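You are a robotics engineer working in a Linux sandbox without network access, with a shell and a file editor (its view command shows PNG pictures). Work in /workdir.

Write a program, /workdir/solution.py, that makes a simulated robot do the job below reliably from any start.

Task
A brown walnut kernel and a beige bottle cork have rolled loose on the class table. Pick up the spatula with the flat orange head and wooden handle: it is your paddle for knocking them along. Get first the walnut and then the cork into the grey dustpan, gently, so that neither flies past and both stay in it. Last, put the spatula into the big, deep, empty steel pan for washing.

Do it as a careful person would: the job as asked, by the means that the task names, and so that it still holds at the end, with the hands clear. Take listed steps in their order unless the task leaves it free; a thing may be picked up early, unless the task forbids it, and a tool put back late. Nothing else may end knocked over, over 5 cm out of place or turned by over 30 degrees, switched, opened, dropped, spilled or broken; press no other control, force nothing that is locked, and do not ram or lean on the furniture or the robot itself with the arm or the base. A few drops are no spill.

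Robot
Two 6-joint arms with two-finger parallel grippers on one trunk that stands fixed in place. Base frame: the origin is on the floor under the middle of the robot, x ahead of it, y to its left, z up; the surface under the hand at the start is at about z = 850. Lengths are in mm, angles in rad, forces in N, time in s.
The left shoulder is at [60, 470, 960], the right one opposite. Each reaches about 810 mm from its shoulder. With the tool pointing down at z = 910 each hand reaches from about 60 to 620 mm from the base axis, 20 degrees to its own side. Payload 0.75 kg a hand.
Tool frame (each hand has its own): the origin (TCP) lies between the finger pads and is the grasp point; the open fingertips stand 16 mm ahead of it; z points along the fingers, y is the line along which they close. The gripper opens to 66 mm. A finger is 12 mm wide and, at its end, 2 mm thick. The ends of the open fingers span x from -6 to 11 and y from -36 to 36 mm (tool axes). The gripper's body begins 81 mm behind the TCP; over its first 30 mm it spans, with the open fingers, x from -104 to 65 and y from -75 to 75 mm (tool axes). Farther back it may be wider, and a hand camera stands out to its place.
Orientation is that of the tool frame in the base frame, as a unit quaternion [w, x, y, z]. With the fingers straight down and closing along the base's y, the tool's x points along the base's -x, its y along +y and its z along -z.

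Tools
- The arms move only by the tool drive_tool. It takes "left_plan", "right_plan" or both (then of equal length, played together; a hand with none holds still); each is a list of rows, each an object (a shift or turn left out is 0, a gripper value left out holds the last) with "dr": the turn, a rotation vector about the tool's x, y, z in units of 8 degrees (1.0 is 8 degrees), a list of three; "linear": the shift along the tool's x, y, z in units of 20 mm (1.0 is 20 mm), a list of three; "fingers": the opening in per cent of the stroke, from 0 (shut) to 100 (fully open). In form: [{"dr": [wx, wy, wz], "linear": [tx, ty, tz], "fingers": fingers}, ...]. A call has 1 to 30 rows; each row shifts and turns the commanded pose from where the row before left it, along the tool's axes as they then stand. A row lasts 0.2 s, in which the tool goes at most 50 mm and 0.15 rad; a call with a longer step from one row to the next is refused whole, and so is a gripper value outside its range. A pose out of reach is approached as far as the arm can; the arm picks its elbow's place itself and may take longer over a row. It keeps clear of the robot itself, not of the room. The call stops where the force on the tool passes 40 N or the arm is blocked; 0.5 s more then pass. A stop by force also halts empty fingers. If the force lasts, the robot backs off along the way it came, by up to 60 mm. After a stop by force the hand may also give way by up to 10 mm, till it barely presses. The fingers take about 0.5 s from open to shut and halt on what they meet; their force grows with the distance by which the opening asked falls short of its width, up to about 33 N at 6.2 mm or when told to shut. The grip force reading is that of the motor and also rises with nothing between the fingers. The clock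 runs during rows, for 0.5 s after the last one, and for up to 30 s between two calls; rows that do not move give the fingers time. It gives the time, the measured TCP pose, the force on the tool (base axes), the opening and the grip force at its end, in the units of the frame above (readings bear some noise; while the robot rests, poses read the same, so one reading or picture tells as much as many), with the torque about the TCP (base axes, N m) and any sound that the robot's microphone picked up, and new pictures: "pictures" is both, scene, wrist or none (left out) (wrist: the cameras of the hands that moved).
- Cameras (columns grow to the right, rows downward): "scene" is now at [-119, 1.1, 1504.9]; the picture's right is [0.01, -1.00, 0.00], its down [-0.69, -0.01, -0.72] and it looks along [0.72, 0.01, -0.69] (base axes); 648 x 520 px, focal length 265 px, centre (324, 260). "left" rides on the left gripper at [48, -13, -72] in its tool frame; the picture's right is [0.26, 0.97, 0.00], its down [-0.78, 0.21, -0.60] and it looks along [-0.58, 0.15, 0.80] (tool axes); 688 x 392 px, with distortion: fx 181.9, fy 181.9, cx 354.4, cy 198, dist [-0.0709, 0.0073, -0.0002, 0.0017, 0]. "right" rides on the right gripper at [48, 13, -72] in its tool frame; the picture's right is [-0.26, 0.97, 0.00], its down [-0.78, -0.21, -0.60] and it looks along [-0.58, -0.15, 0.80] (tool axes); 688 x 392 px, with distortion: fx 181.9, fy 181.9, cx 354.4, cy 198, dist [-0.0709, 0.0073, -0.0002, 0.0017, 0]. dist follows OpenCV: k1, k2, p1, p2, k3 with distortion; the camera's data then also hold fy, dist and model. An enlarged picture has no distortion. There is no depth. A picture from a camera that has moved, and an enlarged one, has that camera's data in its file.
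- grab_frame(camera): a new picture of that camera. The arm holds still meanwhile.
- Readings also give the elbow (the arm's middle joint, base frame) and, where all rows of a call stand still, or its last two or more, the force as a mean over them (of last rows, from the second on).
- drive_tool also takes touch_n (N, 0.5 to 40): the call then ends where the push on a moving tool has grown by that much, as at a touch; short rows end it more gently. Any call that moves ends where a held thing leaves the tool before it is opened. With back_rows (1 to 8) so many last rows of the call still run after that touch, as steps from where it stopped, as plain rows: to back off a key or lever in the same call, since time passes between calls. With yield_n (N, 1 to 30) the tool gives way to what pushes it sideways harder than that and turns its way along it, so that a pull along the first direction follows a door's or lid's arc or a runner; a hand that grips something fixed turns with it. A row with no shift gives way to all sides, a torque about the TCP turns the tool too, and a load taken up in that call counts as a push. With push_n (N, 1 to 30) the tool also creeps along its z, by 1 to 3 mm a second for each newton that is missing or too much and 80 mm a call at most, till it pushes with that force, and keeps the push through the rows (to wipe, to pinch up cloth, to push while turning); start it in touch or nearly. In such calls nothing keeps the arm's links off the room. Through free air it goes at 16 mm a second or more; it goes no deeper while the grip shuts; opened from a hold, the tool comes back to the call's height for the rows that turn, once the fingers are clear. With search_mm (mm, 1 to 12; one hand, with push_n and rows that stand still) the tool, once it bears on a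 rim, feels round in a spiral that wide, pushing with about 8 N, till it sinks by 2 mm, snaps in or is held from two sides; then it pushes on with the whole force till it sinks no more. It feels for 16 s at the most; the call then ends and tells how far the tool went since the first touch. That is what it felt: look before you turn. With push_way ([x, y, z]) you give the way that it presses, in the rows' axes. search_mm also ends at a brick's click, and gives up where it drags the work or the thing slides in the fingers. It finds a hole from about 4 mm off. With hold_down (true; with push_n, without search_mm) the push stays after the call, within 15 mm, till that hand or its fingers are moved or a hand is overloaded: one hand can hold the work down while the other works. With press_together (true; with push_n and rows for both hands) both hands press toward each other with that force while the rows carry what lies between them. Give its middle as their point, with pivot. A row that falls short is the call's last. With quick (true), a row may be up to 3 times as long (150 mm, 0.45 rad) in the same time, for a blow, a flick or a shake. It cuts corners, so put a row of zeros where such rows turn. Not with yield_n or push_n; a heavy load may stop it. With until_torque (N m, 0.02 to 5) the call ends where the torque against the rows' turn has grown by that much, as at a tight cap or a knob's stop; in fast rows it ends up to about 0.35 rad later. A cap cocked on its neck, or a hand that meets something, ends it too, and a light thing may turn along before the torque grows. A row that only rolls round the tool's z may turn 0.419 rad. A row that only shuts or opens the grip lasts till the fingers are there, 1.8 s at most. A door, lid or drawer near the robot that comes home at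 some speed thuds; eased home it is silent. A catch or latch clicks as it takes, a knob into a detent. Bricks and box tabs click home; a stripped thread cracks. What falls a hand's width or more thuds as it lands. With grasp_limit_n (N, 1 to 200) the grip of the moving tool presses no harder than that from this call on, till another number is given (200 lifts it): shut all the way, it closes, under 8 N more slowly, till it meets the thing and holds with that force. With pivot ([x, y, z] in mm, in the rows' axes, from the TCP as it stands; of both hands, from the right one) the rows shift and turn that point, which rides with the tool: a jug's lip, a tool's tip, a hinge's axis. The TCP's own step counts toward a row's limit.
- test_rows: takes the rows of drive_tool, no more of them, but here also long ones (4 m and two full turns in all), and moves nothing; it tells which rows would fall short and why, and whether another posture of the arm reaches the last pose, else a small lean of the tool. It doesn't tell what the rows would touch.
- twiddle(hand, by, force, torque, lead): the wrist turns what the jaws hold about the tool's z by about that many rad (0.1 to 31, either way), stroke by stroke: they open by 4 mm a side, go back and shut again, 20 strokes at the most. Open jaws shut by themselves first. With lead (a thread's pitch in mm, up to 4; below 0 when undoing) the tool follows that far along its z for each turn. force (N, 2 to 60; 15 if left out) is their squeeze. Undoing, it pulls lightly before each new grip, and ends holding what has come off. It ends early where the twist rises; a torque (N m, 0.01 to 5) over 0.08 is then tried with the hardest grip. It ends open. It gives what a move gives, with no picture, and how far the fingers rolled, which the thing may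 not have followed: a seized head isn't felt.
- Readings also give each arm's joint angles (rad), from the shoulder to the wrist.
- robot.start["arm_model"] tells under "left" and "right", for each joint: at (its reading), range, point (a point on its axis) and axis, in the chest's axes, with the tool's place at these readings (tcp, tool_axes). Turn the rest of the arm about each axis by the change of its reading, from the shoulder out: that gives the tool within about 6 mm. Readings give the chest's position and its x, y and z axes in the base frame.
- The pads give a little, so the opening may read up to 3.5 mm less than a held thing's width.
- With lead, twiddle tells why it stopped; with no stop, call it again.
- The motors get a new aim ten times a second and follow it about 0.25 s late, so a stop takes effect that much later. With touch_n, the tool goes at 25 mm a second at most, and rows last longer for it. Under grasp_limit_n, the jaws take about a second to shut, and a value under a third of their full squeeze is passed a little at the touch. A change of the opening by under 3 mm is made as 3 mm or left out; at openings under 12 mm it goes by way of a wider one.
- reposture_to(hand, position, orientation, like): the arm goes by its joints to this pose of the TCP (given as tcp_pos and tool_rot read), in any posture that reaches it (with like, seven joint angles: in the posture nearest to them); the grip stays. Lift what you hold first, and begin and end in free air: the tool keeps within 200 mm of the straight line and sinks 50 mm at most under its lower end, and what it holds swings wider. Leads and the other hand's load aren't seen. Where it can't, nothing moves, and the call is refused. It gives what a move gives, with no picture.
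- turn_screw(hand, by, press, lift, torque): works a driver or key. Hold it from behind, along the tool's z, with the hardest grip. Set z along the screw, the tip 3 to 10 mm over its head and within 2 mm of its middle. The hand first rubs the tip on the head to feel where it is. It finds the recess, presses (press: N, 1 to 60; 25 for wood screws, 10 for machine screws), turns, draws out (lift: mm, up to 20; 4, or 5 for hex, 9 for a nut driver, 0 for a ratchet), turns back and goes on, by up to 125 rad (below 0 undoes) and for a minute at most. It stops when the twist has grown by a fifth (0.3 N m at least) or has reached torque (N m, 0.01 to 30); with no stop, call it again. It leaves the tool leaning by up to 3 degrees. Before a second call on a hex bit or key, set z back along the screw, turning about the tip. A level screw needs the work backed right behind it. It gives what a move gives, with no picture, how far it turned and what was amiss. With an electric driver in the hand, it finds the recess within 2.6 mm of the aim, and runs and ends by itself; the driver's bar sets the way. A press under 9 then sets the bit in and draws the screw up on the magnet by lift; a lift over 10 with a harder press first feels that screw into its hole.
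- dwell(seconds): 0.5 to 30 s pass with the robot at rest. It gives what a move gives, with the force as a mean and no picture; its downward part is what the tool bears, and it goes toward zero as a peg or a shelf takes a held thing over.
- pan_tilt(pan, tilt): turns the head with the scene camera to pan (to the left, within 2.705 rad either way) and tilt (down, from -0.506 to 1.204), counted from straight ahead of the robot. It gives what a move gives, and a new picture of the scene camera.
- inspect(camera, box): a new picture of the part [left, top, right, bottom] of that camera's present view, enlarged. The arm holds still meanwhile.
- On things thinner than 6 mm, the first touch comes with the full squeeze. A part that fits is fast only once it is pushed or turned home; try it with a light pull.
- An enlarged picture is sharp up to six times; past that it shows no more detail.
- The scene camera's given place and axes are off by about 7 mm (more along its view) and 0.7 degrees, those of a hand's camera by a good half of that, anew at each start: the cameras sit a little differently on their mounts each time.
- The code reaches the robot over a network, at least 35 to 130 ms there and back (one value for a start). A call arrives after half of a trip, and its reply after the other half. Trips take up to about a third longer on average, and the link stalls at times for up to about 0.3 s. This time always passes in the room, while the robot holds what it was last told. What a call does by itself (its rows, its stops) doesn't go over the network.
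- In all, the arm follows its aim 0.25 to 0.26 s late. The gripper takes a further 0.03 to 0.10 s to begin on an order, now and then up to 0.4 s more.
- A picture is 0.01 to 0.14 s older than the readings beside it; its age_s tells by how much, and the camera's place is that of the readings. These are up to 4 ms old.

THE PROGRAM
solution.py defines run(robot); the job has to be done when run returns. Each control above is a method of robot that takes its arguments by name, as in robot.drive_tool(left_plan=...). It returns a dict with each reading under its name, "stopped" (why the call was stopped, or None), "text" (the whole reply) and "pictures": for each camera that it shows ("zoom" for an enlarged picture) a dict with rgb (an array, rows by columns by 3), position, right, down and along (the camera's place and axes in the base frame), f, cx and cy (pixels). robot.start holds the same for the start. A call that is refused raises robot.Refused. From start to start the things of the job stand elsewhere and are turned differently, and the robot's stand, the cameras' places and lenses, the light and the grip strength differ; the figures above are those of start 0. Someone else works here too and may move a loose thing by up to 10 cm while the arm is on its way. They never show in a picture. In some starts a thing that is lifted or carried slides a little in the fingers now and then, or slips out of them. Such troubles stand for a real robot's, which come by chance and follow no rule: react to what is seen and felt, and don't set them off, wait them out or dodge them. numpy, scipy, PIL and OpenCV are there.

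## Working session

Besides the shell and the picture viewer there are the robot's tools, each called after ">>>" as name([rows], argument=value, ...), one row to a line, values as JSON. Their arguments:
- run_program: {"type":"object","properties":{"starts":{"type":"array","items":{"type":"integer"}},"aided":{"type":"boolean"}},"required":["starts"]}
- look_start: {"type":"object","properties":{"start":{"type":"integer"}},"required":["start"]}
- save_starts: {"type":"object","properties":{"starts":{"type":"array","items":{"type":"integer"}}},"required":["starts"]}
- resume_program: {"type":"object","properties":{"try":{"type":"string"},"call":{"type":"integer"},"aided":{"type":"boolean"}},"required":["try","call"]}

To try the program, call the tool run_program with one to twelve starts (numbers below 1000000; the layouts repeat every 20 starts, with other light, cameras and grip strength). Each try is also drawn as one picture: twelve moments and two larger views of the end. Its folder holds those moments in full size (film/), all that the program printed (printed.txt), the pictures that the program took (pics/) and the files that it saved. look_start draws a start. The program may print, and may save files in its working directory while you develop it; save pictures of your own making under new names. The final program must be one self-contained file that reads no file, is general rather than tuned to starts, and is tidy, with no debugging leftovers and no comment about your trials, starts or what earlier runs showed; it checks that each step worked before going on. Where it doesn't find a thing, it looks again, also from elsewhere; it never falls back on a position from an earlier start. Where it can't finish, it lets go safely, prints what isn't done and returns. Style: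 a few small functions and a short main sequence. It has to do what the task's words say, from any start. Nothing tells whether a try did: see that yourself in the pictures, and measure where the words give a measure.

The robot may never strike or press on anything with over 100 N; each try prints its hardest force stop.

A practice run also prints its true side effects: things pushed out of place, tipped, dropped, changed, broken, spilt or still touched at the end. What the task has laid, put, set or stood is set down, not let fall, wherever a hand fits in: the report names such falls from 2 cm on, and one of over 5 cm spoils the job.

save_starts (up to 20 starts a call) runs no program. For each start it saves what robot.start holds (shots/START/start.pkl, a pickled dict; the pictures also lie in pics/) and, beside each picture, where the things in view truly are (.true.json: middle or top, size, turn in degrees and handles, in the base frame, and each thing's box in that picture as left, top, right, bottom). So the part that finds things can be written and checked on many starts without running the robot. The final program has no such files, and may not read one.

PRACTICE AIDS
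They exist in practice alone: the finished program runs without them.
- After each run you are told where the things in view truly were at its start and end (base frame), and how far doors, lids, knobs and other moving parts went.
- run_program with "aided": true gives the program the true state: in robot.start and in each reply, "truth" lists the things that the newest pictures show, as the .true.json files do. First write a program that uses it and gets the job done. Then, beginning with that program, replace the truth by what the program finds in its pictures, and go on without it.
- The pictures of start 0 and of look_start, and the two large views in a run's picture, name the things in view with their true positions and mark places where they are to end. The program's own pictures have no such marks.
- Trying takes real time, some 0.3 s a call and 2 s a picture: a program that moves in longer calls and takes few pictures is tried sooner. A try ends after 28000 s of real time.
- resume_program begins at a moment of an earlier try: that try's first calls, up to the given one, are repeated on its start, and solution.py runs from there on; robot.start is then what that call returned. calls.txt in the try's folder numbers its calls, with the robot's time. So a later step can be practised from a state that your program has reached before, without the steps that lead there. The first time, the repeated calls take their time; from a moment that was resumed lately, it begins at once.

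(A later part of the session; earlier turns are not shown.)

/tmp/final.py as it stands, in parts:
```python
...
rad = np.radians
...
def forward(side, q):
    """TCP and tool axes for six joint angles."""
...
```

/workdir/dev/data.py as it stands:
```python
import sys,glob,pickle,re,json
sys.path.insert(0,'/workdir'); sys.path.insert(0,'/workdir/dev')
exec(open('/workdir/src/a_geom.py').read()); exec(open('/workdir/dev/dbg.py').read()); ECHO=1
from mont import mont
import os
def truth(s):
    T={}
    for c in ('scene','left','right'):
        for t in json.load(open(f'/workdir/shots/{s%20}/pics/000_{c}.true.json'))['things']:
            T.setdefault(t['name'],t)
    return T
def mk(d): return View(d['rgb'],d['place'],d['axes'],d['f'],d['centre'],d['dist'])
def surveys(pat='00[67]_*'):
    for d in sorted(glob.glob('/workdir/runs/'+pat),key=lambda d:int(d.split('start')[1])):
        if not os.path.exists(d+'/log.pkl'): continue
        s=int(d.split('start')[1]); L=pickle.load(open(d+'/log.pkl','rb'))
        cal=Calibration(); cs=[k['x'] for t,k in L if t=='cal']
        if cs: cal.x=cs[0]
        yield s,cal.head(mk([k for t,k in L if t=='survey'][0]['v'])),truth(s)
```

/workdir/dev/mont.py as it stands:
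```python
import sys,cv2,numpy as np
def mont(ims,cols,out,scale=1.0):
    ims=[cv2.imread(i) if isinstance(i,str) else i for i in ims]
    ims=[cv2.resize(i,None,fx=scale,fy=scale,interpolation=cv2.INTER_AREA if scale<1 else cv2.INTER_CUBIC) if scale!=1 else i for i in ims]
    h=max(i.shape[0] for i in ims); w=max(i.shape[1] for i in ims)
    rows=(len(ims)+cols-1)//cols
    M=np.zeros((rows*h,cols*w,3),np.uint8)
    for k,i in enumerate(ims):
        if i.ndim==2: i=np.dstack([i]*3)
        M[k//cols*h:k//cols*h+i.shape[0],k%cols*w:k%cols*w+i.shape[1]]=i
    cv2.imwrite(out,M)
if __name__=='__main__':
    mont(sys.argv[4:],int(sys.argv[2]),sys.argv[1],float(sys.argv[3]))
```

```bash
cd /workdir && cat src/d_plan.py; cat dev/dbg.py dev/tail.py build.sh final.sh dev/brief.sh dev/f.sh
```

```text
# ---------------------------------------------------------------- planning grasps

HOVER = 50.0
BODY = np.array([(x, y, -81.0) for x in np.linspace(-104, 65, 7) for y in np.linspace(-75, 75, 6)]
                + [(x, y, -200.0) for x in (-45, 45) for y in (-45, 45)])
FINGERS = np.array([(x, y * (24 + 45 * s), 16 - 97 * s) for x in (-6, 11) for y in (-1, 1) for s in (0, 0.2, 0.45, 0.7)])
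GRIPPER = np.vstack([BODY, FINGERS])
SPATULA = np.array([(x, 0.0, 0.0) for x in range(-235, -80, 25)] + [(x, y, 0) for x in (-80, -40, 0) for y in (-26, 0, 26)])


def grasp(x, degrees, height, backward=False):
    """The tool's pose on a level bar along x: pinching at x, fingertips at this height, sloping down toward +x or -x."""
    angle = rad(degrees)
    pad = [x, 0, height + 4 * np.sin(angle) + 5 * np.cos(angle)]
    return frame(pad, turn_z(np.pi * backward) @ turn_y(np.pi / 2 + angle)) @ frame(-PAD)


def choices(places, angles, height, ways=(False,), asides=(0,)):
    """Grasps, and how welcome each is: the first place and the first angle most."""
    options = list(product(enumerate(places), enumerate(angles), ways, asides))
    return (np.array([frame([0, y, 0]) @ grasp(x, angle, height, way) for (_, x), (_, angle), way, y in options]),
            np.array([0.9 ** (i + j) for (i, _), (j, _), _, _ in options]))


TO_SWEEP = choices([-190], [70, 62, 54], -3)
TO_WASH = choices([-190], [90], -3)
TO_CARRY = choices([-110, -140, -175], [90, 75, 60, 45], -3, (False, True))
BY_HANDLE = choices([280, 255, 305], [90, 75, 60, 45, 30], 38, (False, True))
BY_WALL = choices([180, 140], [90, 75, 60, 45], 26, (False, True), (-120, 120))


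def freedom(arm, scene, tool, *but):
    """From 0 to 1: how well the arm can come down on these poses of the tool, clear of everything."""
    clear = np.minimum(scene.clearance(put(tool, GRIPPER), *but).min(-1), put(tool, BODY)[..., 2].min(-1) - TABLE)
    return np.minimum(np.minimum(arm.ease(tool), arm.ease(raised(tool, HOVER))), ramp(clear, 1, 18))


def best_grasp(arm, scene, poses, options, *but):
    """The grasp that suits a thing best at all of these poses, and its worth."""
    grasps, welcome = options
    worth = welcome * np.min([freedom(arm, scene, pose @ grasps, *but) for pose in poses], 0)
    return grasps[worth.argmax()], worth.max()


def plan_slide(arm, scene, goal):
    """How to take hold of the dustpan and how far toward the goal that leads: (grasp, least opening when held, stop)."""
    for (options, width), stop in product(((BY_HANDLE, 12), (BY_WALL, 1)), between(scene.dustpan, goal, 3)[::-1]):
        tool, worth = best_grasp(arm, scene, [scene.dustpan, stop], options, "grip", "walls")
        if worth > 0:
            return tool, width, stop
    raise Trouble("the dustpan is out of reach")


def resting_places(scene, taker, options):
    """Free places on the mat at which this arm could well take up the spatula, and their worth."""
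    middles = table_grid(np.arange(scene.near + 40, 600, 35), np.arange(-210.0, 250, 35), 4.5).reshape(-1, 1, 3)
    places = (frame(middles, turn_z(rad(np.arange(0, 360, 15)))) @ frame([117.5, 0, 0])).reshape(-1, 4, 4)
    outline = put(places, SPATULA)
    room = [(np.abs(put(inv(d), outline) - [106, 0, 0]) - [106, 120, 99]).max(-1) for d in (scene.dustpan, scene.home)]
    room.append(scene.clearance(outline))
    worth = ramp(np.min(room, (0, 2)), 10, 45) * ramp(outline[..., 0].min(-1) - scene.near, -15, 15)
    places, worth = places[worth > 0], worth[worth > 0]
    worth *= np.max([welcome * freedom(taker, scene, places @ g) for g, welcome in zip(*options)], 0)
    good = worth > 0.4 * worth.max(initial=0)
    return places[good], worth[good]


def laying(seat, droop):
    """The tool's poses, in the frame of the lying spatula, by which a drooping one is set down head first."""
    tool, angles = inv(seat), np.linspace(max(droop, 0), 0, int(max(droop, 0) / 0.04) + 1)
    return np.array([frame(-(tool @ drooped(seat, angle))[:3, 3]) @ tool for angle in angles])


def plan_relay(scene, carriers, taker, options):
    """Who lays the spatula where, so that the taker can get it: (arm, grasp, place).

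    `carriers` lists (arm, laying poses, worth) for the ways in which it is or can be held now.
    """
    places, worth = resting_places(scene, taker, options)
    plans = []
    for arm, tools, welcome in carriers:
        total = welcome * worth * np.min([freedom(arm, scene, places @ tool) for tool in (tools[0], tools[-1])], 0)
        total /= 1 + norm(arm.joints(places @ tools[-1]) - arm.q, axis=1).clip(0, 9) / 40
        if np.any(total > 0):
            plans.append((np.nanmax(total), arm, tools[-1], places[np.nanargmax(total)]))
    if not plans:
        raise Trouble("there is no way to pass the spatula to the other hand")
    DEBUG('relay', max(plans, key=lambda plan: plan[0])[0])
    return max(plans, key=lambda plan: plan[0])[1:]


def place_in_pan(arm, scene, tools):
    """The spatula's pose lying aslant in the pan that the arm reaches best by these laying poses."""
    places = scene.pan @ frame(7 * UP, turn_z(rad([31, -31, 149, -149]))) @ frame([113, 0, 0])
    ease = np.min([arm.ease(raised(places @ tool, height)) for tool in tools for height in (0, 120)], 0)
    DEBUG('pan ease', ease)
    return places[ease.argmax()] if ease.max() > 0 else None


# ---------------------------------------------------------------- planning pushes

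NEVER = 3000.0
STEPS = [np.array(step) for step in product(range(-2, 3), repeat=2) if np.gcd(*step) == 1]
RUN_UP = 13.0                                   # the blade comes down this far behind a thing
AT_LIP = -36.0                                  # from this depth of the blade on, a thing before it can meet the lip


class Stroke:
    """A straight push of the blade, from the spatula's pose as it comes down."""

    def __init__(self, dustpan, blade, way, length):
        self.dustpan, self.blade, self.way, self.length = dustpan, blade, way, length

    def pose(self, ahead, height):
        """The spatula's pose so far along, with its edge at this height over the mat or the dustpan's lip and floor."""
        pose = frame(self.way * ahead) @ self.blade
        edge = put(pose, BLADE[BLADE[:, 0] > -2])
        x, y, _ = put(inv(self.dustpan), edge).T
        floor = np.interp(x, [-25, -4, 38, 58, 80, 212], [0, 1.5, 7.5, 7.5, 4.5, 4.5], 0, 0) * (np.abs(y) < 125)
        return raised(pose, TABLE + floor.max() + height - edge[:, 2].min())

    def depth(self, ahead):
        """How far behind the dustpan's edge the blade's face is by then, if it heads into the dustpan at all."""
        x, y, _ = put(inv(self.dustpan), self.blade[:3, 3] + self.way * (ahead + 4))
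        return x if abs(y) < 125 and self.way @ self.dustpan[:3, 0] > 0.5 else -np.inf

    def step(self, ahead):
        """How far to go from there at once: least while the thing crosses the lip's edge."""
        depth = self.depth(ahead)
        return np.clip(AT_LIP - depth, 6, 22) if depth < -8 else 14


def shifted(array, by):
    return np.roll(array, -np.round(by).astype(int), (0, 1))


class Ground:
    """The table around a thing as a 10 mm grid along the dustpan's axes, with what it costs to push the thing there."""

    def __init__(self, scene, name):
        self.dustpan, self.radius = scene.dustpan, RADIUS[name]
        thing = put(inv(scene.dustpan), scene.things[name])
        self.start = tuple(40 + np.round(thing[:2] / 20).astype(int).clip(-30, 30))
        local = table_grid(*(thing[k] + 2.5 * (np.arange(320) - 4 * self.start[k]) for k in (0, 1)), -TABLE)
        fine = put(scene.dustpan, local)
        self.fixed, self.higher = (scene.clearance(fine + height * UP, *scene.things) for height in (8, 45))
        self.loose = scene.clearance(fine + 8 * UP, name)
        self.cells, self.x, self.y = fine[::4, ::4], local[::4, ::4, 0], local[::4, ::4, 1]
        self.on_lip = (self.x > -self.radius - 8) & (self.x < 80) & (np.abs(self.y) < 125)
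        fixed, loose = (room[::4, ::4] - self.radius for room in (self.fixed, self.loose))
        on_mat = self.cells[..., 0] - scene.near
        self.rough = 1 + 8 * ramp(fixed, 18, -2) ** 2 + 5 * ramp(loose, 8, -8) + 8 * ramp(on_mat, 25, -5)
        self.rough += NEVER * (on_mat < -35)
        self.rough[:2] = self.rough[:, :2] = NEVER

    def blades(self, arm, seat, direction):
        """Ways to hold the blade across this direction: (slant, the spatula's axes, the arm's ease at each cell)."""
        edge = self.cells[::2, ::2] - (self.radius + 4) * direction + 35 * UP
        for slant, facing in product((0, 15, -10, 30), (1, -1)):
            axes = turn_z(np.arctan2(*facing * direction[1::-1])) @ turn_y(rad(90 - facing * slant))
            over_all = put(frame(0 * UP, axes) @ inv(seat), BODY)[:, 2].min() > 103
            yield slant, axes, np.kron(arm.ease(frame(edge, axes) @ inv(seat)) * over_all, np.ones((2, 2)))

    def pushes(self, arm, seat, step):
        """The pushes by multiples of a grid step: (cost from each cell, cells moved, best stroke from the thing's cell)."""
        way, stride, back = step / norm(step), 10 * norm(step), self.radius + 4 + RUN_UP
        across, lengths = np.array([-way[1], way[0]]), np.arange(1, int(200 / stride) + 1)
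        direction, sideways = self.dustpan[:3, :2] @ way, self.dustpan[:3, :2] @ across
        going = self.rough + self.on_lip * (1 - way[0]) * (12 + 12 * (self.x > 0))

        def room(field, behind, aside):
            offsets = np.outer(aside + np.linspace(-26, 26, 5), across) - behind * way
            return np.min([shifted(field, offset / 2.5)[::4, ::4] for offset in offsets], 0) - 4

        costs, blades = [], []
        for aside, (slant, axes, ease) in product((0, -10, 10, -19, 19), self.blades(arm, seat, direction)):
            landing = np.minimum(room(self.loose, back, aside), room(self.higher, back + 37 * np.tan(rad(slant)), aside))
            passing = room(self.fixed, self.radius + 4, aside)
            start = 70 + 2.5 * abs(aside) + 3 * abs(slant) + 300 * ramp(landing, 14, 1) ** 2
            start += NEVER * ((landing < 1) | (shifted(ease, -1.5 * way) == 0))
            moving = going + 2 * (1 - ease) + 8 * ramp(passing, 12, 0) ** 2 + NEVER * ((passing < 0) | (ease == 0))
            travel = np.cumsum([shifted(moving, k * step) for k in lengths], 0) * stride
            costs.append(start + travel + ((lengths * stride) ** 2 / 300)[:, None, None])
            blades.append(frame(self.cells[self.start] - back * direction + aside * sideways, axes))
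        for k, cost in zip(lengths, np.stack(costs, -1)):
            yield cost.min(-1), k * step, Stroke(self.dustpan, blades[cost[self.start].argmin()], direction, RUN_UP + k * stride)


def plan_push(arm, seat, scene, name):
    """The cost and the first stroke of the cheapest series of straight pushes that gets a thing into the dustpan.

    The right arm only brings it to where the left one works well.
    """
    ground = Ground(scene, name)
    pushes = [push for step in STEPS for push in ground.pushes(arm, seat, step)]
    inside = (ground.x > 100) & (ground.x < 170) & (np.abs(ground.y) < 100)
    handy = norm(ground.cells - lifted([scene.near + 90, 10]), axis=-1) < 60
    onward = goal = np.where(inside if arm.side == "left" else handy, 0, NEVER)
    for _ in range(7):
        totals = np.array([cost + shifted(onward, by) for cost, by, _ in pushes])
        value = totals.min(0).clip(0, NEVER)
        onward = np.minimum(goal, np.where(ground.on_lip, NEVER, ndimage.uniform_filter(value, 3)))
    return value[ground.start], pushes[totals.argmin(0)[ground.start]][2]


def plan_shift(arm, scene, name):
    """Where along its length the dustpan had best stand for sweeping; None if this thing is out of reach anyhow."""
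    trial, plans = copy(scene), []
    for shift in range(0, 280, 40):
        trial.dustpan = scene.dustpan @ frame([shift, 0, 0])
        on_mat = put(trial.dustpan, np.array([212, 0, 0]))[0] > scene.near
        _, worth = best_grasp(arm, scene, [scene.dustpan, trial.dustpan], BY_HANDLE, "grip", "walls")
        if shift == 0 or (on_mat and worth > 0.55):
            costs = {other: plan_push(arm, inv(TO_SWEEP[0][1]), trial, other)[0] for other, place in scene.things.items()
                     if place is not None and (other == name or scene.depth(other) < 70)}
            DEBUG('shift', shift, np.round(list(costs.values())))
            if costs[name] < NEVER:
                plans.append((sum(costs.values()) + 400 * (shift > 0) + 2 * shift, trial.dustpan))
            if plans and plans[-1][0] < 800 * len(costs):
                break
    return min(plans, key=lambda plan: plan[0])[1] if plans else None
import pickle as _pk, time as _time, traceback as _tb
np.set_printoptions(precision=1, suppress=True, linewidth=190)
_LOG=[]; _OUT=[]; _T0=_time.time(); _TRUTH={}; _ST={'clock':0,'n':0,'pics':0}
def DEBUG(*a):
    s='%4.0f %4.0f #%d '%(_time.time()-_T0,_ST['clock'],_ST['n'])+' '.join(str(round(float(x),2) if isinstance(x,(float,np.floating)) else x) for x in a)
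    if globals().get('ECHO'): print(s[13:])
    else:
        with open('debug.txt','a') as f: f.write(s+'\n')
def KEEP(tag,**k): _LOG.append((tag,dict(k,T=dict(_TRUTH),n=_ST['n'])))
def DUMP():
    _pk.dump(_LOG,open('log.pkl','wb'))
def DEBUG_ERR(arm,last): pass
def _yaw(P): return round(float(np.degrees(np.arctan2(P[1,0],P[0,0]))))
def _t(n): 
    t=_TRUTH.get(n); return '' if t is None else '(%d %d %d y%d t%d)'%(*t['centre'][:2],t['centre'][2]-851,t['yaw'],t['tilt'])
def DEBUG_SCENE(job):
    s=job.scene; KEEP('scene',v=vars(job.overview),x=job.calibration.x.copy(),s=dict(vars(s)),held=None if not job.holder else job.holder.pose()@job.seat)
    DEBUG('SCENE dp',put(s.dustpan,np.array([171.5,0,0]))[:2],_yaw(s.dustpan),_t('dustpan'),'pan',s.pan[:2,3],_yaw(s.pan),_t('deep steel pan'),'sp',None if s.spatula is None else (put(s.spatula,np.array([-117.5,0,0]))[:2],_yaw(s.spatula)),_t('dough spatula'))
    DEBUG('      ',*[x for n,m in (('walnut','walnut kernel'),('cork','bottle cork')) for x in (n,None if s.things[n] is None else '%s in dp %s'%(s.things[n][:2],put(inv(s.dustpan),s.things[n])[:2]),_t(m))])
def _seat(seat): 
    S=(PAD-seat[:3,3])@seat[:3,:3]; return 'angle %.1f pad %s'%(np.degrees(np.arctan2(-seat[0,0],seat[2,0])),S)
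def DEBUG_SEAT(job):
    KEEP('seat',x=job.calibration.x.copy(),side=job.holder.side,q=job.holder.q,seat=job.seat,before=job.first_seat); DEBUG('seat',_seat(job.seat),'gap',job.holder.gap)
def DEBUG_VIEW(tag,sight,solids,*a):
    im=sight.view.rgb[...,::-1].copy()
    for s in solids: cv2.polylines(im,[sight.hull(s).round().astype(np.int32)],True,(0,255,0),1)
    cv2.imwrite('dv_%03d_%s.png'%(_ST['n'],tag),im); KEEP('view_'+tag,v=vars(sight.view),solids=solids); DEBUG(tag,*a)
def DEBUG_TRUTH(job,tag,*a):
    if not _TRUTH: return
    if tag in('down','touched','flicked','release'):
        p=job.left.pose()[:3,3] if job.holder is not job.right else job.right.pose()[:3,3]
        job.left.robot.grab_frame(camera=(job.holder or job.left).side)
    out=[]
    if job.holder:
        W=job.holder.pose()@job.seat; t=_TRUTH['dough spatula']
        out=['tip',W[:2,3],'low %.1f true %.0f'%(put(W,bar(-235,0,52,8,0,0))[:,2].min()-TABLE,t['foot_top_z'][0]-TABLE),'cerr',put(W,np.array([-117.5,0,0]))-t['centre']]
    DEBUG('   ',tag,*a,*out,'W',_t('walnut kernel'),'C',_t('bottle cork'),'D',_t('dustpan'))
class _Spy:
    def __init__(s,r): s._r=r; s.start=r.start; s.Refused=r.Refused; s._see(r.start)
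    def _see(s,r):
        for t in r.get('truth') or []: _TRUTH[t['name']]=t
        _ST['clock']=r.get('clock',_ST['clock'])
    def __getattr__(s,k):
        def f(**a):
            _ST['n']+=1; r=getattr(s._r,k)(**a); s._see(r)
            for l in r['text'].split('\n'):
                if 'sound' in l.lower() or 'heard' in l.lower(): DEBUG('SOUND',l[:150])
            return r
        return f
_run=run
def run(robot):
    try: _run(_Spy(robot))
    except Exception: DEBUG('CRASH',_tb.format_exc()); raise
    finally: DEBUG('END real %.0f'%(_time.time()-_T0)); DUMP()
#!/bin/bash
cd /workdir; cat src/a_geom.py dev/dbg.py src/b_arm.py src/c_fit.py src/d_plan.py src/e_job.py $1 dev/tail.py > solution.py; python3 -c "exec(open('solution.py').read())"
#!/bin/bash
cd /workdir; cat src/a_geom.py src/b_arm.py src/c_fit.py src/d_plan.py src/e_job.py | grep -vE '^\s*(DEBUG[A-Z_]*|KEEP)\(' > ${1:-solution.py}
python3 -c "exec(open('${1:-solution.py}').read())"; grep -nE "DEBUG|KEEP" ${1:-solution.py}; wc -l ${1:-solution.py}; awk 'length>130' ${1:-solution.py} | wc -l
#!/bin/bash
# compact story of a run
grep -E "PUSH|TROUBLE|shift|relay|gripped|release|handle|slid|flicked|seat angle|washed|startled|STOP|SOUND|CRASH|END|SCENE" runs/$1/debug.txt | python3 -c "
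import sys,re
o=[]
for l in sys.stdin:
    m=re.match(r'\s*\d+\s+(\d+) #(\d+)\s+(.*)',l); t,n,s=m.groups()
    if s.startswith('SCENE'): o.append('\n#%s D%s'%(n,re.search(r'\((.*?)\)',s).group(1).replace(' t0','').replace(' 32 ',' ')))
    elif s.startswith('PUSH'):
        m=re.match(r'PUSH (\w)\w+ \[(.*?)\] \[(.*?)\] (\S+) depth (\S+) (\S+) gap (\S+)',s); f=lambda x:','.join('%.0f'%float(v) for v in x.split())
        o.append('P%s(%s>%s L%s d%s g%s)'%(m[1],f(m[2]),f(m[3]),f(m[4]),'-' if 'inf' in m[5] else f(m[5]),f(m[7])))
    elif s.startswith('seat'): m=re.match(r'seat angle (\S+) pad \[\s*(\S+)',s); o.append('a%.0f/%.0f'%(float(m[1]),-float(m[2])))
    elif s.startswith('flicked'): o.append('flick '+re.search(s.split()[1][0].upper()+r' (\(.*?\))',s[20:]).group(1))
    elif s.startswith('shift'): o.append(re.sub(r'\s+',' ',s.replace('shift ','s').replace('.','')))
    elif s.startswith(('release','handle','slid','gripped')): o.append(s.split()[0])
    else: o.append(s[:100])
print(*o)
"
f () 
{ 
    awk -v a=$2 -v b=$3 '{ if ($3 ~ /^#/) n=substr($3,2)+0; if(n>=a&&n<=b)print}' runs/$1/debug.txt | grep -vE "^(left|right|chest|head)|things |  *pan 0|dustpan 0|fit \[" | cut -c1-230
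}
```

```bash
cd /workdir && ls runs | tail -12; dev/brief.sh 023_start302; . dev/f.sh; f 023_start302 0 120 | grep -E "travel|gripped|seat|SCENE|take|release|relay|STOP|SOUND" | head -70
```

```text
022_start43
022_start45
022_start47
022_start55
023_start302
023_start304
023_start306
023_start310
023_start312
023_start316
023_start317
023_start319

#5 D538 290 y180 
#25 D538 290 y180 s0 [702 897] relay 0.97 gripped STOP clock: 96.6 TROUBLE the right arm was stopped 
#37 D538 290 y180 s0 [698 896] relay 0.97 gripped STOP clock: 134.1 TROUBLE the right arm was stopped 
#57 D538 290 y180 s0 [695 895] gripped a71/190 
#69 D538 290 y180 Pw(431,130>-10,-0 L93 d- g0) a68/192 
#92 D538 290 y180 Pw(318,103>-0,10 L93 d- g0) a64/192 
#116 D538 290 y180 Pw(296,219>10,0 L153 d-58 g0) flick (425 210 10 y165 t15) a60/198 
#152 D544 293 y-178 Pw(388,215>10,0 L63 d24 g0) a40/203 
#181 D550 299 y-175 Pc(504,129>-10,-1 L143 d- g0) a36/205 
#208 D550 299 y-175 s0 [586] relay 0.96 release 
#228 D549 297 y-175 s0 [582] gripped a43/191 
#243 D533 353 y-156 Pc(343,79>0,10 L147 d- g0) a41/192 
#267 D533 353 y-156 Pc(320,230>9,4 L153 d-63 g0) flick (392 258 19 y-77 t41) a34/200 
#298 D537 356 y-156 s0 [203] relay 0.96 release 
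#316 D536 356 y-156 s0 [238] gripped STOP clock: 527.0 TROUBLE the left arm was stopped 
#328 D537 356 y-156 s0 [238] gripped a60/190 
#340 D537 356 y-156 Pc(341,238>9,4 L133 d-46 g0) flick (397 258 19 y-79 t36) a57/190 
#369 D541 360 y-155 Pc(363,249>9,4 L113 d-28 g0) flick (411 259 20 y-80 t35) a50/193 
#395 D550 367 y-152 Pc(363,244>9,5 L133 d-42 g0) flick (417 267 20 y-80 t44) a42/194 
#422 D555 371 y-151 Pc(387,262>9,5 L113 d-20 g0) a34/195 
#461 D555 371 y-151 relay 0.96 release 
#474 D555 371 y-151 handle slid 
#493 D525 341 y-161 gripped a68/191 
#505 D526 341 y-160 release washed 0.99 [-5.  -6.5  0. ] 
#529 D526 341 y-160 END real 2805
  16    5 #5 SCENE dp [535.2 297.8] 0 (538 290 32 y180 t0) pan [ 565.1 -303.8] -78 (565 -310 50 y-79 t0) sp (array([ 297.1, -162.3]), 94) (298 -167 5 y93 t0)
  16    5 #5 travel left [ 48.  10.  70.   0. 100.  48.] 0.15
  28   12 #7 travel left [ 45.   5.  92.  30.  32. 140.] 0.21
  40   17 #9 travel left [ 48.  15.  72. -20.  65. -60.] 0.29
  64   31 #12 travel left [-14.  18.  55.   0. 107.  76.] 0.26
  83   42 #14 travel right [ 48.  10.  70.   0. 100.  48.] 0.15
  93   46 #16 travel right [ 45.   5.  92.  30.  32. 140.] 0.21
 106   52 #18 travel right [ 48.  15.  72. -20.  65. -60.] 0.28
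 134   65 #21 travel right [-14.  18.  55.   0. 107.  76.] 0.26
 158   77 #25 SCENE dp [529.2 290.6] 0 (538 290 32 y180 t0) pan [ 556.3 -306.3] -79 (565 -310 50 y-79 t0) sp (array([ 291.8, -161.7]), 93) (298 -167 5 y93 t0)
 162   77 #25 relay 0.97
 162   77 #25 travel right [ 53.  12. 102.   1.  65. -40.] 0.28
 185   89 #28 take 0.71 0.0 [ 0.4 -1.3  0. ] 1.51
 195   94 #32 gripped 15.0 23.9 [-1.1 -0.7  0.4]
 202   97 #33 STOP clock: 96.6
 203   97 #34 travel right [-14.  18.  55.   0. 107.  76.] 0.26
 217  103 #37 SCENE dp [530.1 292.1] 0 (538 290 32 y180 t0) pan [ 558.8 -306.9] -79 (565 -310 50 y-79 t0) sp (array([ 292.5, -164.6]), 94) (298 -169 5 y94 t0)
 221  103 #37 relay 0.97
 221  103 #37 travel right [ 53.  11. 103.   1.  65. -41.] 0.28
 243  116 #40 take 0.7 0.0 [ 0.  -0.9  0. ] 0.43
 262  123 #47 gripped 15.0 23.7 [ 0.3 -0.6  0.2]
 267  125 #48 travel right [48. 48. 41.  1. 90. 93.] 0.24
 295  134 #53 STOP clock: 134.1
 298  135 #54 travel right [-14.  18.  55.   0. 107.  76.] 0.29
 314  140 #57 SCENE dp [530.2 291.6] 0 (538 290 32 y180 t0) pan [ 558.  -302.9] -78 (565 -309 50 y-79 t0) sp (array([422.2, -34.2]), -45) (427 -38 5 y-46 t0)
 317  140 #57 travel left [56. 28. 78. -1. 51. 13.] 0.21
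 341  150 #60 take 1.0 0.0 [-1.3  0.7  0. ] 1.38
 353  155 #64 gripped 15.0 24.0 [ 0.  -0.4  1.9]
 359  157 #65 travel left [-14.  18.  55.   0. 107.  76.] 0.21
 371  162 #67 seat fit -1.23 [0.3 0.1 0.8] -0.23 match 1.0
 371  162 #67 seat angle 71.2 pad [-190.3   -0.1    1.7] gap 15.0
 376  162 #69 SCENE dp [529.7 292.4] 0 (538 290 32 y180 t0) pan [ 559.  -308.3] -78 (565 -309 50 y-79 t0) sp None (481 635 227 y92 t17)
 378  162 #69 travel left [ 63.   6. 102. -75.  58. -79.] 0.52
 408  175 #73 seat fit 0.9 [-1.8 -1.   3.9] -0.14 match 1.0
 469  189 #87 travel left [-14.  18.  55.   0. 107.  76.] 1.81
 497  198 #90 seat fit 2.53 [ 1.9 -0.1  0.3] -0.36 match 1.0
 497  198 #90 seat angle 67.5 pad [-191.9    0.1    2.2] gap 15.0
 502  198 #92 SCENE dp [529.1 293. ] 0 (538 290 32 y180 t0) pan [ 558.5 -307.5] -78 (565 -309 50 y-79 t0) sp None (480 636 223 y92 t20)
 503  198 #92 travel left [ 32.  -8. 116.  79.  50.  82.] 0.27
 533  208 #95 seat fit 3.29 [ 1.  -0.1  0.9] -0.43 match 1.0
 604  224 #112 travel left [-14.  18.  55.   0. 107.  76.] 0.25
 619  230 #114 seat fit 5.91 [ 2.1 -0.1 -0.2] -0.08 match 1.0
 619  230 #114 seat angle 64.1 pad [-192.1    0.1    2.6] gap 15.0
 624  230 #116 SCENE dp [529.1 293.3] 0 (538 290 32 y180 t0) pan [ 558.5 -307.1] -78 (565 -309 50 y-79 t0) sp None (477 635 220 y93 t24)
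 626  230 #116 travel left [ 80. -18. 123. -63.  73. -79.] 0.45
 664  243 #120 seat fit 6.34 [-3.8 -0.7  1.6] -0.49 match 1.0
```

```bash
cd /workdir && dev/brief.sh 023_start319; dev/brief.sh 023_start317; cat dev/lib.py; ls dev shots | head -120
```

```text
#5 D637 190 y180 
#25 D637 190 y180 s0 [601 936] relay 0.97 gripped release 
#48 D637 190 y180 s0 [602 940] gripped STOP clock: 148.1 TROUBLE the left arm was stopped 
#66 D637 190 y180 s0 [605 941] gripped a67/193 
#79 D637 190 y180 Pw(482,-6>-9,4 L58 d- g0) a62/197 
#101 D637 190 y180 Pw(415,-5>0,10 L93 d- g0) a62/204 
#122 D637 190 y180 Pw(380,110>10,-0 L173 d-83 g0) flick (565 110 9 y-119 t17) a55/205 
#169 D646 195 y-176 Pw(540,117>9,-4 L35 d62 g0) a46/206 
#199 D645 197 y-176 Pc(578,-36>-9,4 L125 d- g0) a29/206 
#230 D646 197 y-176 s0 [634] relay 0.9 release 
#252 D637 189 y-174 s0 [639] gripped a61/191 
#266 D637 189 y-174 Pc(497,-23>-8,6 L55 d- g0) a58/195 
#291 D637 189 y-174 Pc(444,-8>-1,10 L103 d- g0) a52/195 
#314 D637 189 y-174 Pc(399,108>10,1 L163 d-72 g0) flick (478 120 19 y-163 t50) a48/206 
#346 D641 190 y-173 Pc(456,113>10,1 L113 d-20 g0) a36/211 
#387 D640 189 y-175 relay 0.77 STOP clock: 678.1 TROUBLE the left arm was stopped 
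#401 D639 188 y-175 gripped a80/191 
#413 D639 188 y-175 release washed 1.1 [-4.8  0.4  0. ] 
#430 D639 188 y-175 END real 2413

#5 D523 239 y170 
#25 D523 239 y170 s0 [1290 1608] s40 [ 727 1024] s80 [642 976] handle slid 
#44 D601 222 y170 s0 [639 993] s40 [599 857] gripped a67/191 
#58 D601 222 y170 Pw(392,4>-3,10 L125 d- g0) a65/191 
#81 D601 222 y170 Pw(332,112>6,8 L80 d- g0) a61/192 
#103 D601 222 y170 Pw(360,192>10,-2 L143 d-53 g0) flick (421 180 5 y70 t18) a55/193 
#135 D606 223 y172 Pw(386,183>10,-1 L123 d-34 g0) a55/197 
#178 D609 223 y173 Pc(544,-8>-8,6 L170 d- g0) a53/203 
#208 D612 223 y173 Pc(372,61>1,10 L143 d- g0) a45/205 
#234 D613 223 y173 Pc(374,225>10,-1 L153 d-61 g0) flick (446 214 20 y103 t39) a43/204 
#267 D620 223 y174 Pc(399,221>10,-1 L133 d-42 g0) flick (453 213 20 y105 t39) a34/209 
#296 D627 222 y175 s0 [203] relay 0.96 release 
#310 D626 223 y173 s0 [238] gripped a51/190 
#322 D624 221 y173 Pc(404,218>10,-1 L133 d-40 g0) flick (460 209 19 y102 t50) a47/191 
#352 D632 219 y174 Pc(431,211>10,-1 L113 d-22 g0) a44/191 
#393 D631 219 y175 relay 0.95 release 
#407 D630 219 y175 handle slid 
#423 D519 237 y168 gripped a90/192 
#440 D517 237 y167 STOP clock: 689.6 TROUBLE the right arm was stopped 
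#450 D517 237 y167 TROUBLE the spatula wasn't found 
#468 D517 237 y167 TROUBLE the spatula wasn't found 
#486 D517 237 y167 TROUBLE the spatula wasn't found 
#504 D517 237 y167 TROUBLE the spatula wasn't found 
#522 D517 237 y167 END real 2749
exec(open('/workdir/dev/data.py').read())
for f in ('b_arm','c_fit','d_plan'): exec(compile(open(f'/workdir/src/{f}.py').read(),f'/workdir/src/{f}.py','exec'))
import time
def yaw(P): return np.degrees(np.arctan2(P[1,0],P[0,0]))
def wrap(a,p=360): return (a+p/2)%p-p/2
def fake_arm(side):
    a=Arm.__new__(Arm); a.side=side; a.calibration=Calibration(); a.q=rad([20,10,80,0,90,70]); return a
def true_scene(s):
    T=truth(s); sc=Scene.__new__(Scene); m=T['baking mat']['centre'] if 'baking mat' in T else [650,0]
    sc.near,sc.far=m[0]-250,m[0]+250
    t=T['dustpan']; sc.dustpan=frame(lifted(np.array(t['centre'])+171.5*heading(rad(t['yaw']))),turn_z(rad(t['yaw']+180)))
    t=T['deep steel pan']; sc.pan=frame(lifted(t['centre']),turn_z(rad(t['yaw'])))
    t=T['dough spatula']; sc.spatula=frame(lifted(np.array(t['centre'])+117.5*heading(rad(t['yaw'])),4.5),turn_z(rad(t['yaw'])))
    sc.things={'walnut':lifted(T['walnut kernel']['centre']),'cork':lifted(T['bottle cork']['centre'])}
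    return sc
dev:
base.py
brief.sh
cache.py
data.py
dbg.py
dbgv.sh
ds.py
e1.py
e2.py
e3.py
e4.py
e5.py
e6.py
e7.py
e8.py
e9.py
f.sh
fit1.py
hoverv.py
hv.py
lib.py
mk.sh
mont.py
reg0.py
reg1.py
seatv.py
sheet.py
strokes.sh
surv.pkl
sv.py
t_all.py
t_alpha.py
t_cal.py
t_fail.py
t_feat.py
t_grasp.py
t_hand.py
t_hover.py
t_ph.py
t_push.py
t_scene.py
t_seat.py
t_seat2.py
t_seat3.py
t_things.py
t_tilt.py
t_wb.py
t_y.py
t_y2.py
t_y3.py
t_y4.py
tail.py

shots:
0
1
10
109
11
12
13
14
15
16
17
18
19
2
3
4
49
5
6
69
7
8
89
9
```

```bash
cd /workdir && . dev/f.sh; f 023_start302 228 243 ; f 023_start302 490 529; f 023_start319 199 252; f 023_start319 385 402;  f 023_start317 420 452; cat runs/023_start302/calls.txt | sed -n 236,245p | cut -c1-200
```

```text
1210  391 #228 SCENE dp [540.2 300.4] 5 (549 297 32 y-175 t0) pan [ 558.9 -308.3] -79 (565 -309 50 y-79 t0) sp (array([462.3,  75.1]), 15) (470 70 5 y14 t0)
1210  391 #228        walnut [479.1 221.3] in dp [103.5 -73.3] (487 215 9 y-172 t17) cork [344.3 111.4] in dp [ -40.6 -170.7] (354 108 14 y-94 t0)
1211  391 #228 shift 0 [582.]
1211  391 #228 travel left [ 57.  33.  70. -16.  69.  78.] 0.18
1231  399 #230 sight left 78 78 0.3
1234  399 #231 bared [0.0, 0.0, 0.0, 0.0]
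1234  399 #231 take 1.0 0.0 [ 0.5 -0.2  0. ] 0.46
1265  406 #238 gripped 15.1 24.1 [ 0.8 -1.5  0.4]
1275  408 #239 travel left [-14.  18.  55.   0. 107.  76.] 0.19
1293  412 #241 seat fit 26.98 [ 1.2 -0.3 -0.9] -0.74 match 1.0
1293  412 #241 seat angle 43.0 pad [-191.2    0.3    3.3] gap 14.8
1298  412 #243 SCENE dp [524.  358.9] 24 (533 353 32 y-156 t0) pan [ 558.8 -308.2] -79 (565 -309 50 y-79 t0) sp None (478 617 200 y94 t44)
1298  412 #243        walnut [492.9 260.7] in dp [102.5 -76.5] (501 255 9 y-153 t17) cork [344.3 111.3] in dp [ -94.6 -151. ] (354 108 14 y-94 t0)
1300  412 #243 PUSH cork [343.2  79.3] [ 0.4 10. ] 147.16 depth -inf -inf gap 0
1300  412 #243 travel left [ 39.   3.  90.  41.  61. 117.] 0.24
2574  738 #490 travel left [-14.  18.  55.   0. 107.  76.] 0.16
2587  742 #493 SCENE dp [516.3 346.9] 20 (525 341 32 y-161 t0) pan [ 558.8 -308. ] -79 (565 -309 50 y-79 t0) sp (array([388.9,  33.3]), 16) (396 29 5 y15 t0)
2587  742 #493        walnut [477.4 251. ] in dp [102.1 -76.7] (486 245 9 y-157 t17) cork [463.2 305.1] in dp [107.4 -21.1] (475 301 16 y-63 t97)
2587  742 #493 travel right [60. 44. 49.  1. 86. 45.] 0.21
2601  749 #495 sight right 104 115 2.2
2604  749 #496 bared [0.0, 0.0, 0.0, 0.0]
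2604  749 #496 take 1.0 0.0 [ 0.1 -0.8  0. ] 0.35
2627  755 #500 gripped 15.0 24.5 [ 1.  -0.1  0.8]
2643  756 #501 travel right [-14.  18.  55.   0. 107.  76.] 0.22
2674  762 #503 seat fit 22.49 [0.6 0.6 2.5] 1.11 match 1.0
2674  762 #503 seat angle 67.5 pad [-190.6   -0.6   -1.5] gap 15.0
2680  762 #505 SCENE dp [516.6 346.7] 20 (526 341 32 y-160 t0) pan [ 530.2 -471.7] 57 (536 -474 50 y-123 t0) sp None (482 -639 225 y-91 t22)
2680  762 #505        walnut [477.9 250.3] in dp [101.7 -77. ] (486 245 9 y-157 t17) cork [464.1 304.6] in dp [107.7 -21.3] (475 300 16 y-63 t97)
2680  762 #505 pan ease [1. 1. 0. 1.]
2680  762 #505 travel right [ -8.  24.  55.   1. 100. -95.] 0.19
2706  772 #508 sight right 39 40 0.6
2709  772 #509 bared [0.0, 0.0, 0.0, 0.0]
2758  786 #522     release tip [ 536.2 -375.2] low -61.0 true 6 cerr [ -4.9  -0.5 -24.8] W (486 245 9 y-157 t17) C (475 300 16 y-63 t97) D (526 341 32 y-160 t0)
2771  790 #525 sight right 18 18 0.3
2771  790 #525 washed 0.99 [-5.  -6.5  0. ]
2771  790 #525 travel right [-14.  18.  55.   0. 107.  76.] 0.21
2791  800 #529 SCENE dp [516.5 346.8] 20 (526 341 32 y-160 t0) pan [ 535.2 -477.4] 56 (538 -477 50 y-124 t0) sp None (536 -483 9 y86 t0)
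2791  800 #529        walnut [477.9 250.2] in dp [101.8 -77.2] (486 245 9 y-157 t17) cork [464.  304.6] in dp [107.6 -21.3] (475 300 16 y-63 t97)
2791  800 #529 travel right [-14.  18.  55.   0. 107.  76.] 0.05
1095  358 #199 SCENE dp [647.7 189.7] 4 (645 197 32 y-176 t0) pan [ 597.1 -349.6] -90 (600 -350 50 y-90 t0) sp None (484 631 186 y88 t46)
1095  358 #199        walnut [587.7  96.8] in dp [105.5 -88.8] (585 103 9 y-126 t17) cork [548.5 -23.2] in dp [  58.4 -205.9] (550 -20 14 y-180 t0)
1097  358 #199 PUSH cork [578.  -35.6] [-9.2  3.9] 124.8 depth -inf -inf gap 0
1097  358 #199 travel left [  54.   39.   39.  -34.   55. -142.] 0.39
1141  378 #203 sight left 93 106 0.4
1144  378 #204 bared [0.0, 0.0, 0.0, 0.0]
1144  378 #204 seat fit 28.64 [17.4  0.1  0.5] 0.24 match 1.0
1160  384 #209 touch 4 1.14
1162  384 #210     touched x tip [579.3 -35.8] low 0.8 true 0 cerr [ 3.7 -5.3  0.1] W (585 102 9 y-126 t17) C (550 -20 14 y-180 t0) D (645 197 32 y-176 t0)
1179  388 #216     down x tip [576.6 -36. ] low 5.8 true 6 cerr [ 4.2 -5.4 -0.7] W (585 102 9 y-126 t17) C (550 -20 14 y-180 t0) D (645 197 32 y-176 t0)
1226  396 #222     d-999 cork tip [463.2  11.7] low 8.4 true 14 cerr [-7.8  1.2 -3.1] W (586 102 9 y-126 t17) C (469 14 17 y-158 t11) D (646 197 32 y-176 t0)
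1234  398 #224 travel left [-14.  18.  55.   0. 107.  76.] 0.36
1276  413 #228 seat fit 40.89 [16.2 -1.3  0.6] 0.96 match 1.0
1276  413 #228 seat angle 29.1 pad [-206.2    1.3    1.9] gap 15.0
1280  413 #230 SCENE dp [648.6 189.5] 4 (646 197 32 y-176 t0) pan [ 597.2 -355. ] -90 (600 -350 50 y-90 t0) sp None (491 614 163 y84 t62)
1280  413 #230        walnut [588.5  96.3] in dp [105.4 -88.9] (586 102 9 y-126 t17) cork [471.6   8.6] in dp [ -17.1 -168.8] (472 12 15 y-156 t0)
1282  413 #230 shift 0 [634.]
1282  413 #230 relay 0.9
1282  413 #230 travel left [ 48.  30.  50.  10.  87. -42.] 0.24
1315  427 #233 sight left 188 195 0.6
1318  427 #234 bared [0.0, 0.0, 0.0, 0.0]
1383  440 #246     release tip [389.7 -67.3] low -131.2 true -1 cerr [  2.6  28.6 -56.2] W (580 93 9 y-124 t17) C (473 1 15 y-155 t0) D (637 189 32 y-174 t0)
1391  443 #248 travel left [-14.  18.  55.   0. 107.  76.] 0.25
1414  453 #252 SCENE dp [640.  182.1] 6 (637 189 32 y-174 t0) pan [ 597.3 -355.1] -90 (600 -350 50 y-90 t0) sp (array([388.5,  -9.8]), -92) (387 -7 5 y-91 t0)
1414  453 #252        walnut [582.9  86.2] in dp [105.2 -89.7] (580 92 9 y-124 t17) cork [472.2  -2.5] in dp [ -13.8 -167. ] (472 1 15 y-155 t0)
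1416  453 #252 shift 0 [639.]
1416  453 #252 travel left [ 46.  27.  81.  13.  61. -52.] 0.26
2147  658 #385 seat fit 34.06 [20.8 -1.5  0.7] 0.98 match 1.0
2147  658 #385 seat angle 35.9 pad [-210.8    1.5    1.8] gap 14.8
2151  658 #387 SCENE dp [643.2 181.3] 5 (640 189 32 y-175 t0) pan [ 597.4 -355.5] -90 (600 -350 50 y-90 t0) sp None (486 626 168 y87 t55)
2151  658 #387        walnut [584.6  86.4] in dp [104.9 -89.5] (582 93 9 y-125 t17) cork [582.  123.3] in dp [105.5 -52.5] (583 128 16 y-45 t97)
2151  658 #387 relay 0.77
2151  658 #387 travel left [ 55.  36.  42.   4.  84. -21.] 0.24
2174  670 #390 sight left 149 155 0.7
2177  670 #391 bared [0.0, 0.0, 0.0, 0.0]
2215  678 #396 STOP clock: 678.1
stopped in row 11 (left hand): the held thing left the tool; the commanded pose is now the measured one
2217  679 #397 TROUBLE the left arm was stopped
2217  679 #397 travel left [-14.  18.  55.   0. 107.  76.] 2.96
2249  688 #401 SCENE dp [642.2 181. ] 5 (639 188 32 y-175 t0) pan [ 597.5 -355.6] -90 (600 -350 50 y-90 t0) sp (array([396.5, -72.7]), -77) (395 -70 5 y-77 t0)
2249  688 #401        walnut [583.2  86.2] in dp [104.8 -89.6] (580 92 9 y-125 t17) cork [581.1 123.2] in dp [105.8 -52.5] (581 128 16 y-45 t97)
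2249  688 #401 travel right [ 55.  48.  41.   1.  91. 134.] 0.2
2208  650 #420 travel left [-14.  18.  55.   0. 107.  76.] 0.22
2226  655 #423 SCENE dp [516.3 233.7] -12 (519 237 32 y168 t0) pan [ 536.3 -369.6] 11 (541 -367 50 y-169 t0) sp (array([412.9, -70. ]), -44) (416 -71 5 y-44 t0)
2226  655 #423        walnut [426.1 185.1] in dp [ 93.1 -65.8] (427 184 9 y72 t18) cork [447.2 223.9] in dp [105.9 -23.6] (452 224 16 y74 t97)
2226  655 #423 travel right [56. 41. 55. -0. 83. 99.] 0.19
2247  662 #425 sight right 54 57 0.8
2250  662 #426 bared [0.0, 0.0, 0.0, 0.0]
2250  662 #426 take 1.0 0.0 [-0.9 -1.9  0. ] 1.21
2292  671 #435 gripped 15.0 32.6 [ 0.8  1.8 -1.7]
2299  673 #436 travel right [-14.  18.  55.   0. 107.  76.] 0.2
2315  677 #438 seat fit -0.16 [ 2.4  0.1 -1.2] -0.72 match 1.0
2315  677 #438 seat angle 90.2 pad [-192.4   -0.1    2.2] gap 15.0
2322  677 #440 SCENE dp [513.9 233.3] -13 (517 237 32 y167 t0) pan [ 534.9 -370.2] 10 (541 -367 50 y-169 t0) sp None (482 -642 246 y-92 t2)
2322  677 #440        walnut [422.  185.8] in dp [ 92.3 -66.6] (424 186 9 y71 t18) cork [444.7 224.7] in dp [105.9 -23.6] (450 225 16 y74 t97)
2322  677 #440 pan ease [1.  1.  0.5 0.3]
2322  677 #440 travel right [  7.  13.  85.  -0.  81. -36.] 0.19
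2341  685 #442 sight right 62 67 0.4
2345  685 #443 bared [0.0, 0.0, 0.0, 0.0]
2358  690 #445 STOP clock: 689.6
stopped in row 3 (right hand): the held thing left the tool; the commanded pose is now the measured one
2359  690 #446 TROUBLE the right arm was stopped
2359  690 #446 travel right [-14.  18.  55.   0. 107.  76.] 1.72
2385  700 #450 SCENE dp [513.5 233.3] -13 (517 237 32 y167 t0) pan [ 534.4 -370.3] 10 (541 -367 50 y-169 t0) sp None (537 -377 9 y44 t0)
2385  700 #450        walnut [421.4 185.8] in dp [ 92.1 -66.6] (424 186 9 y71 t18) cork [444.6 224.8] in dp [106.1 -23.5] (449 226 16 y73 t97)
2385  700 #450 travel left [ 20.  15.  65.   0. 100.  20.] 0.12
2399  706 #452 sight left 111 117 0.4
2400  706 #452 travel left [ 45.  15.  65.   0. 100.  45.] 0.08
236 404.3 s drive_tool
237 405.1 s drive_tool
238 406.1 s drive_tool
239 407.8 s drive_tool
240 412.2 s drive_tool
241 412.3 s grab_frame
242 412.5 s inspect
243 412.6 s inspect
244 421.9 s drive_tool
245 421.9 s grab_frame
```

```bash
cd /workdir && cp -r src /tmp/src_023 && cat > /tmp/t.py <<'E'
exec(open('/workdir/dev/lib.py').read())
for q in ([-14,18,55,0,107,76],[-14,16,50,0,114,76],[-14,18,47,0,115,76],[-14,20,44,0,116,76],[-14,14,52,0,114,76],[-14,17,48,0,115,76]):
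    p,a=forward('left',rad(q)); print(q,p.round(),a[:,2].round(2))
import glob,json
for s in range(20):
    T=truth(s)
    print(s,[(k,np.round(v['centre']).tolist(),np.round(v['size']).tolist()) for k,v in T.items() if 'tub' in k], T['baking mat']['centre'] if 'baking mat' in T else list(T))
E
python3 /tmp/t.py; cat dev/data.py
```

```text
[-14, 18, 55, 0, 107, 76] [ 484.  576. 1115.] [ 0.  0. -1.]
[-14, 16, 50, 0, 114, 76] [ 462.  570. 1154.] [-0.  0. -1.]
[-14, 18, 47, 0, 115, 76] [ 469.  572. 1154.] [ 0. -0. -1.]
[-14, 20, 44, 0, 116, 76] [ 476.  574. 1153.] [-0. -0. -1.]
[-14, 14, 52, 0, 114, 76] [ 453.  568. 1159.] [-0.  0. -1.]
[-14, 17, 48, 0, 115, 76] [ 465.  571. 1156.] [ 0. -0. -1.]
0 [] [550.0, 53.0, 851.0]
1 [] [500.0, 53.0, 851.0]
2 [] [500.0, 53.0, 851.0]
3 [] [550.0, -47.0, 851.0]
4 [] [550.0, 103.0, 851.0]
5 [] [600.0, 53.0, 851.0]
6 [] [500.0, 103.0, 851.0]
7 [] [550.0, 53.0, 851.0]
8 [] ['dough spatula', 'walnut kernel', 'dustpan', 'bottle cork', 'deep steel pan']
9 [] [500.0, 103.0, 851.0]
10 [] [550.0, -47.0, 851.0]
11 [] [550.0, -47.0, 851.0]
12 [] [550.0, 53.0, 851.0]
13 [] [500.0, 3.0, 851.0]
14 [] [550.0, 53.0, 851.0]
15 [] [600.0, 3.0, 851.0]
16 [] [500.0, 3.0, 851.0]
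17 [] [550.0, 3.0, 851.0]
18 [] [500.0, 3.0, 851.0]
19 [] ['dough spatula', 'walnut kernel', 'dustpan', 'bottle cork', 'deep steel pan']
import sys,glob,pickle,re,json
sys.path.insert(0,'/workdir'); sys.path.insert(0,'/workdir/dev')
exec(open('/workdir/src/a_geom.py').read()); exec(open('/workdir/dev/dbg.py').read()); ECHO=1
from mont import mont
import os
def truth(s):
    T={}
    for c in ('scene','left','right'):
        for t in json.load(open(f'/workdir/shots/{s%20}/pics/000_{c}.true.json'))['things']:
            T.setdefault(t['name'],t)
    return T
def mk(d): return View(d['rgb'],d['place'],d['axes'],d['f'],d['centre'],d['dist'])
def surveys(pat='00[67]_*'):
    for d in sorted(glob.glob('/workdir/runs/'+pat),key=lambda d:int(d.split('start')[1])):
        if not os.path.exists(d+'/log.pkl'): continue
        s=int(d.split('start')[1]); L=pickle.load(open(d+'/log.pkl','rb'))
        cal=Calibration(); cs=[k['x'] for t,k in L if t=='cal']
        if cs: cal.x=cs[0]
        yield s,cal.head(mk([k for t,k in L if t=='survey'][0]['v'])),truth(s)
```

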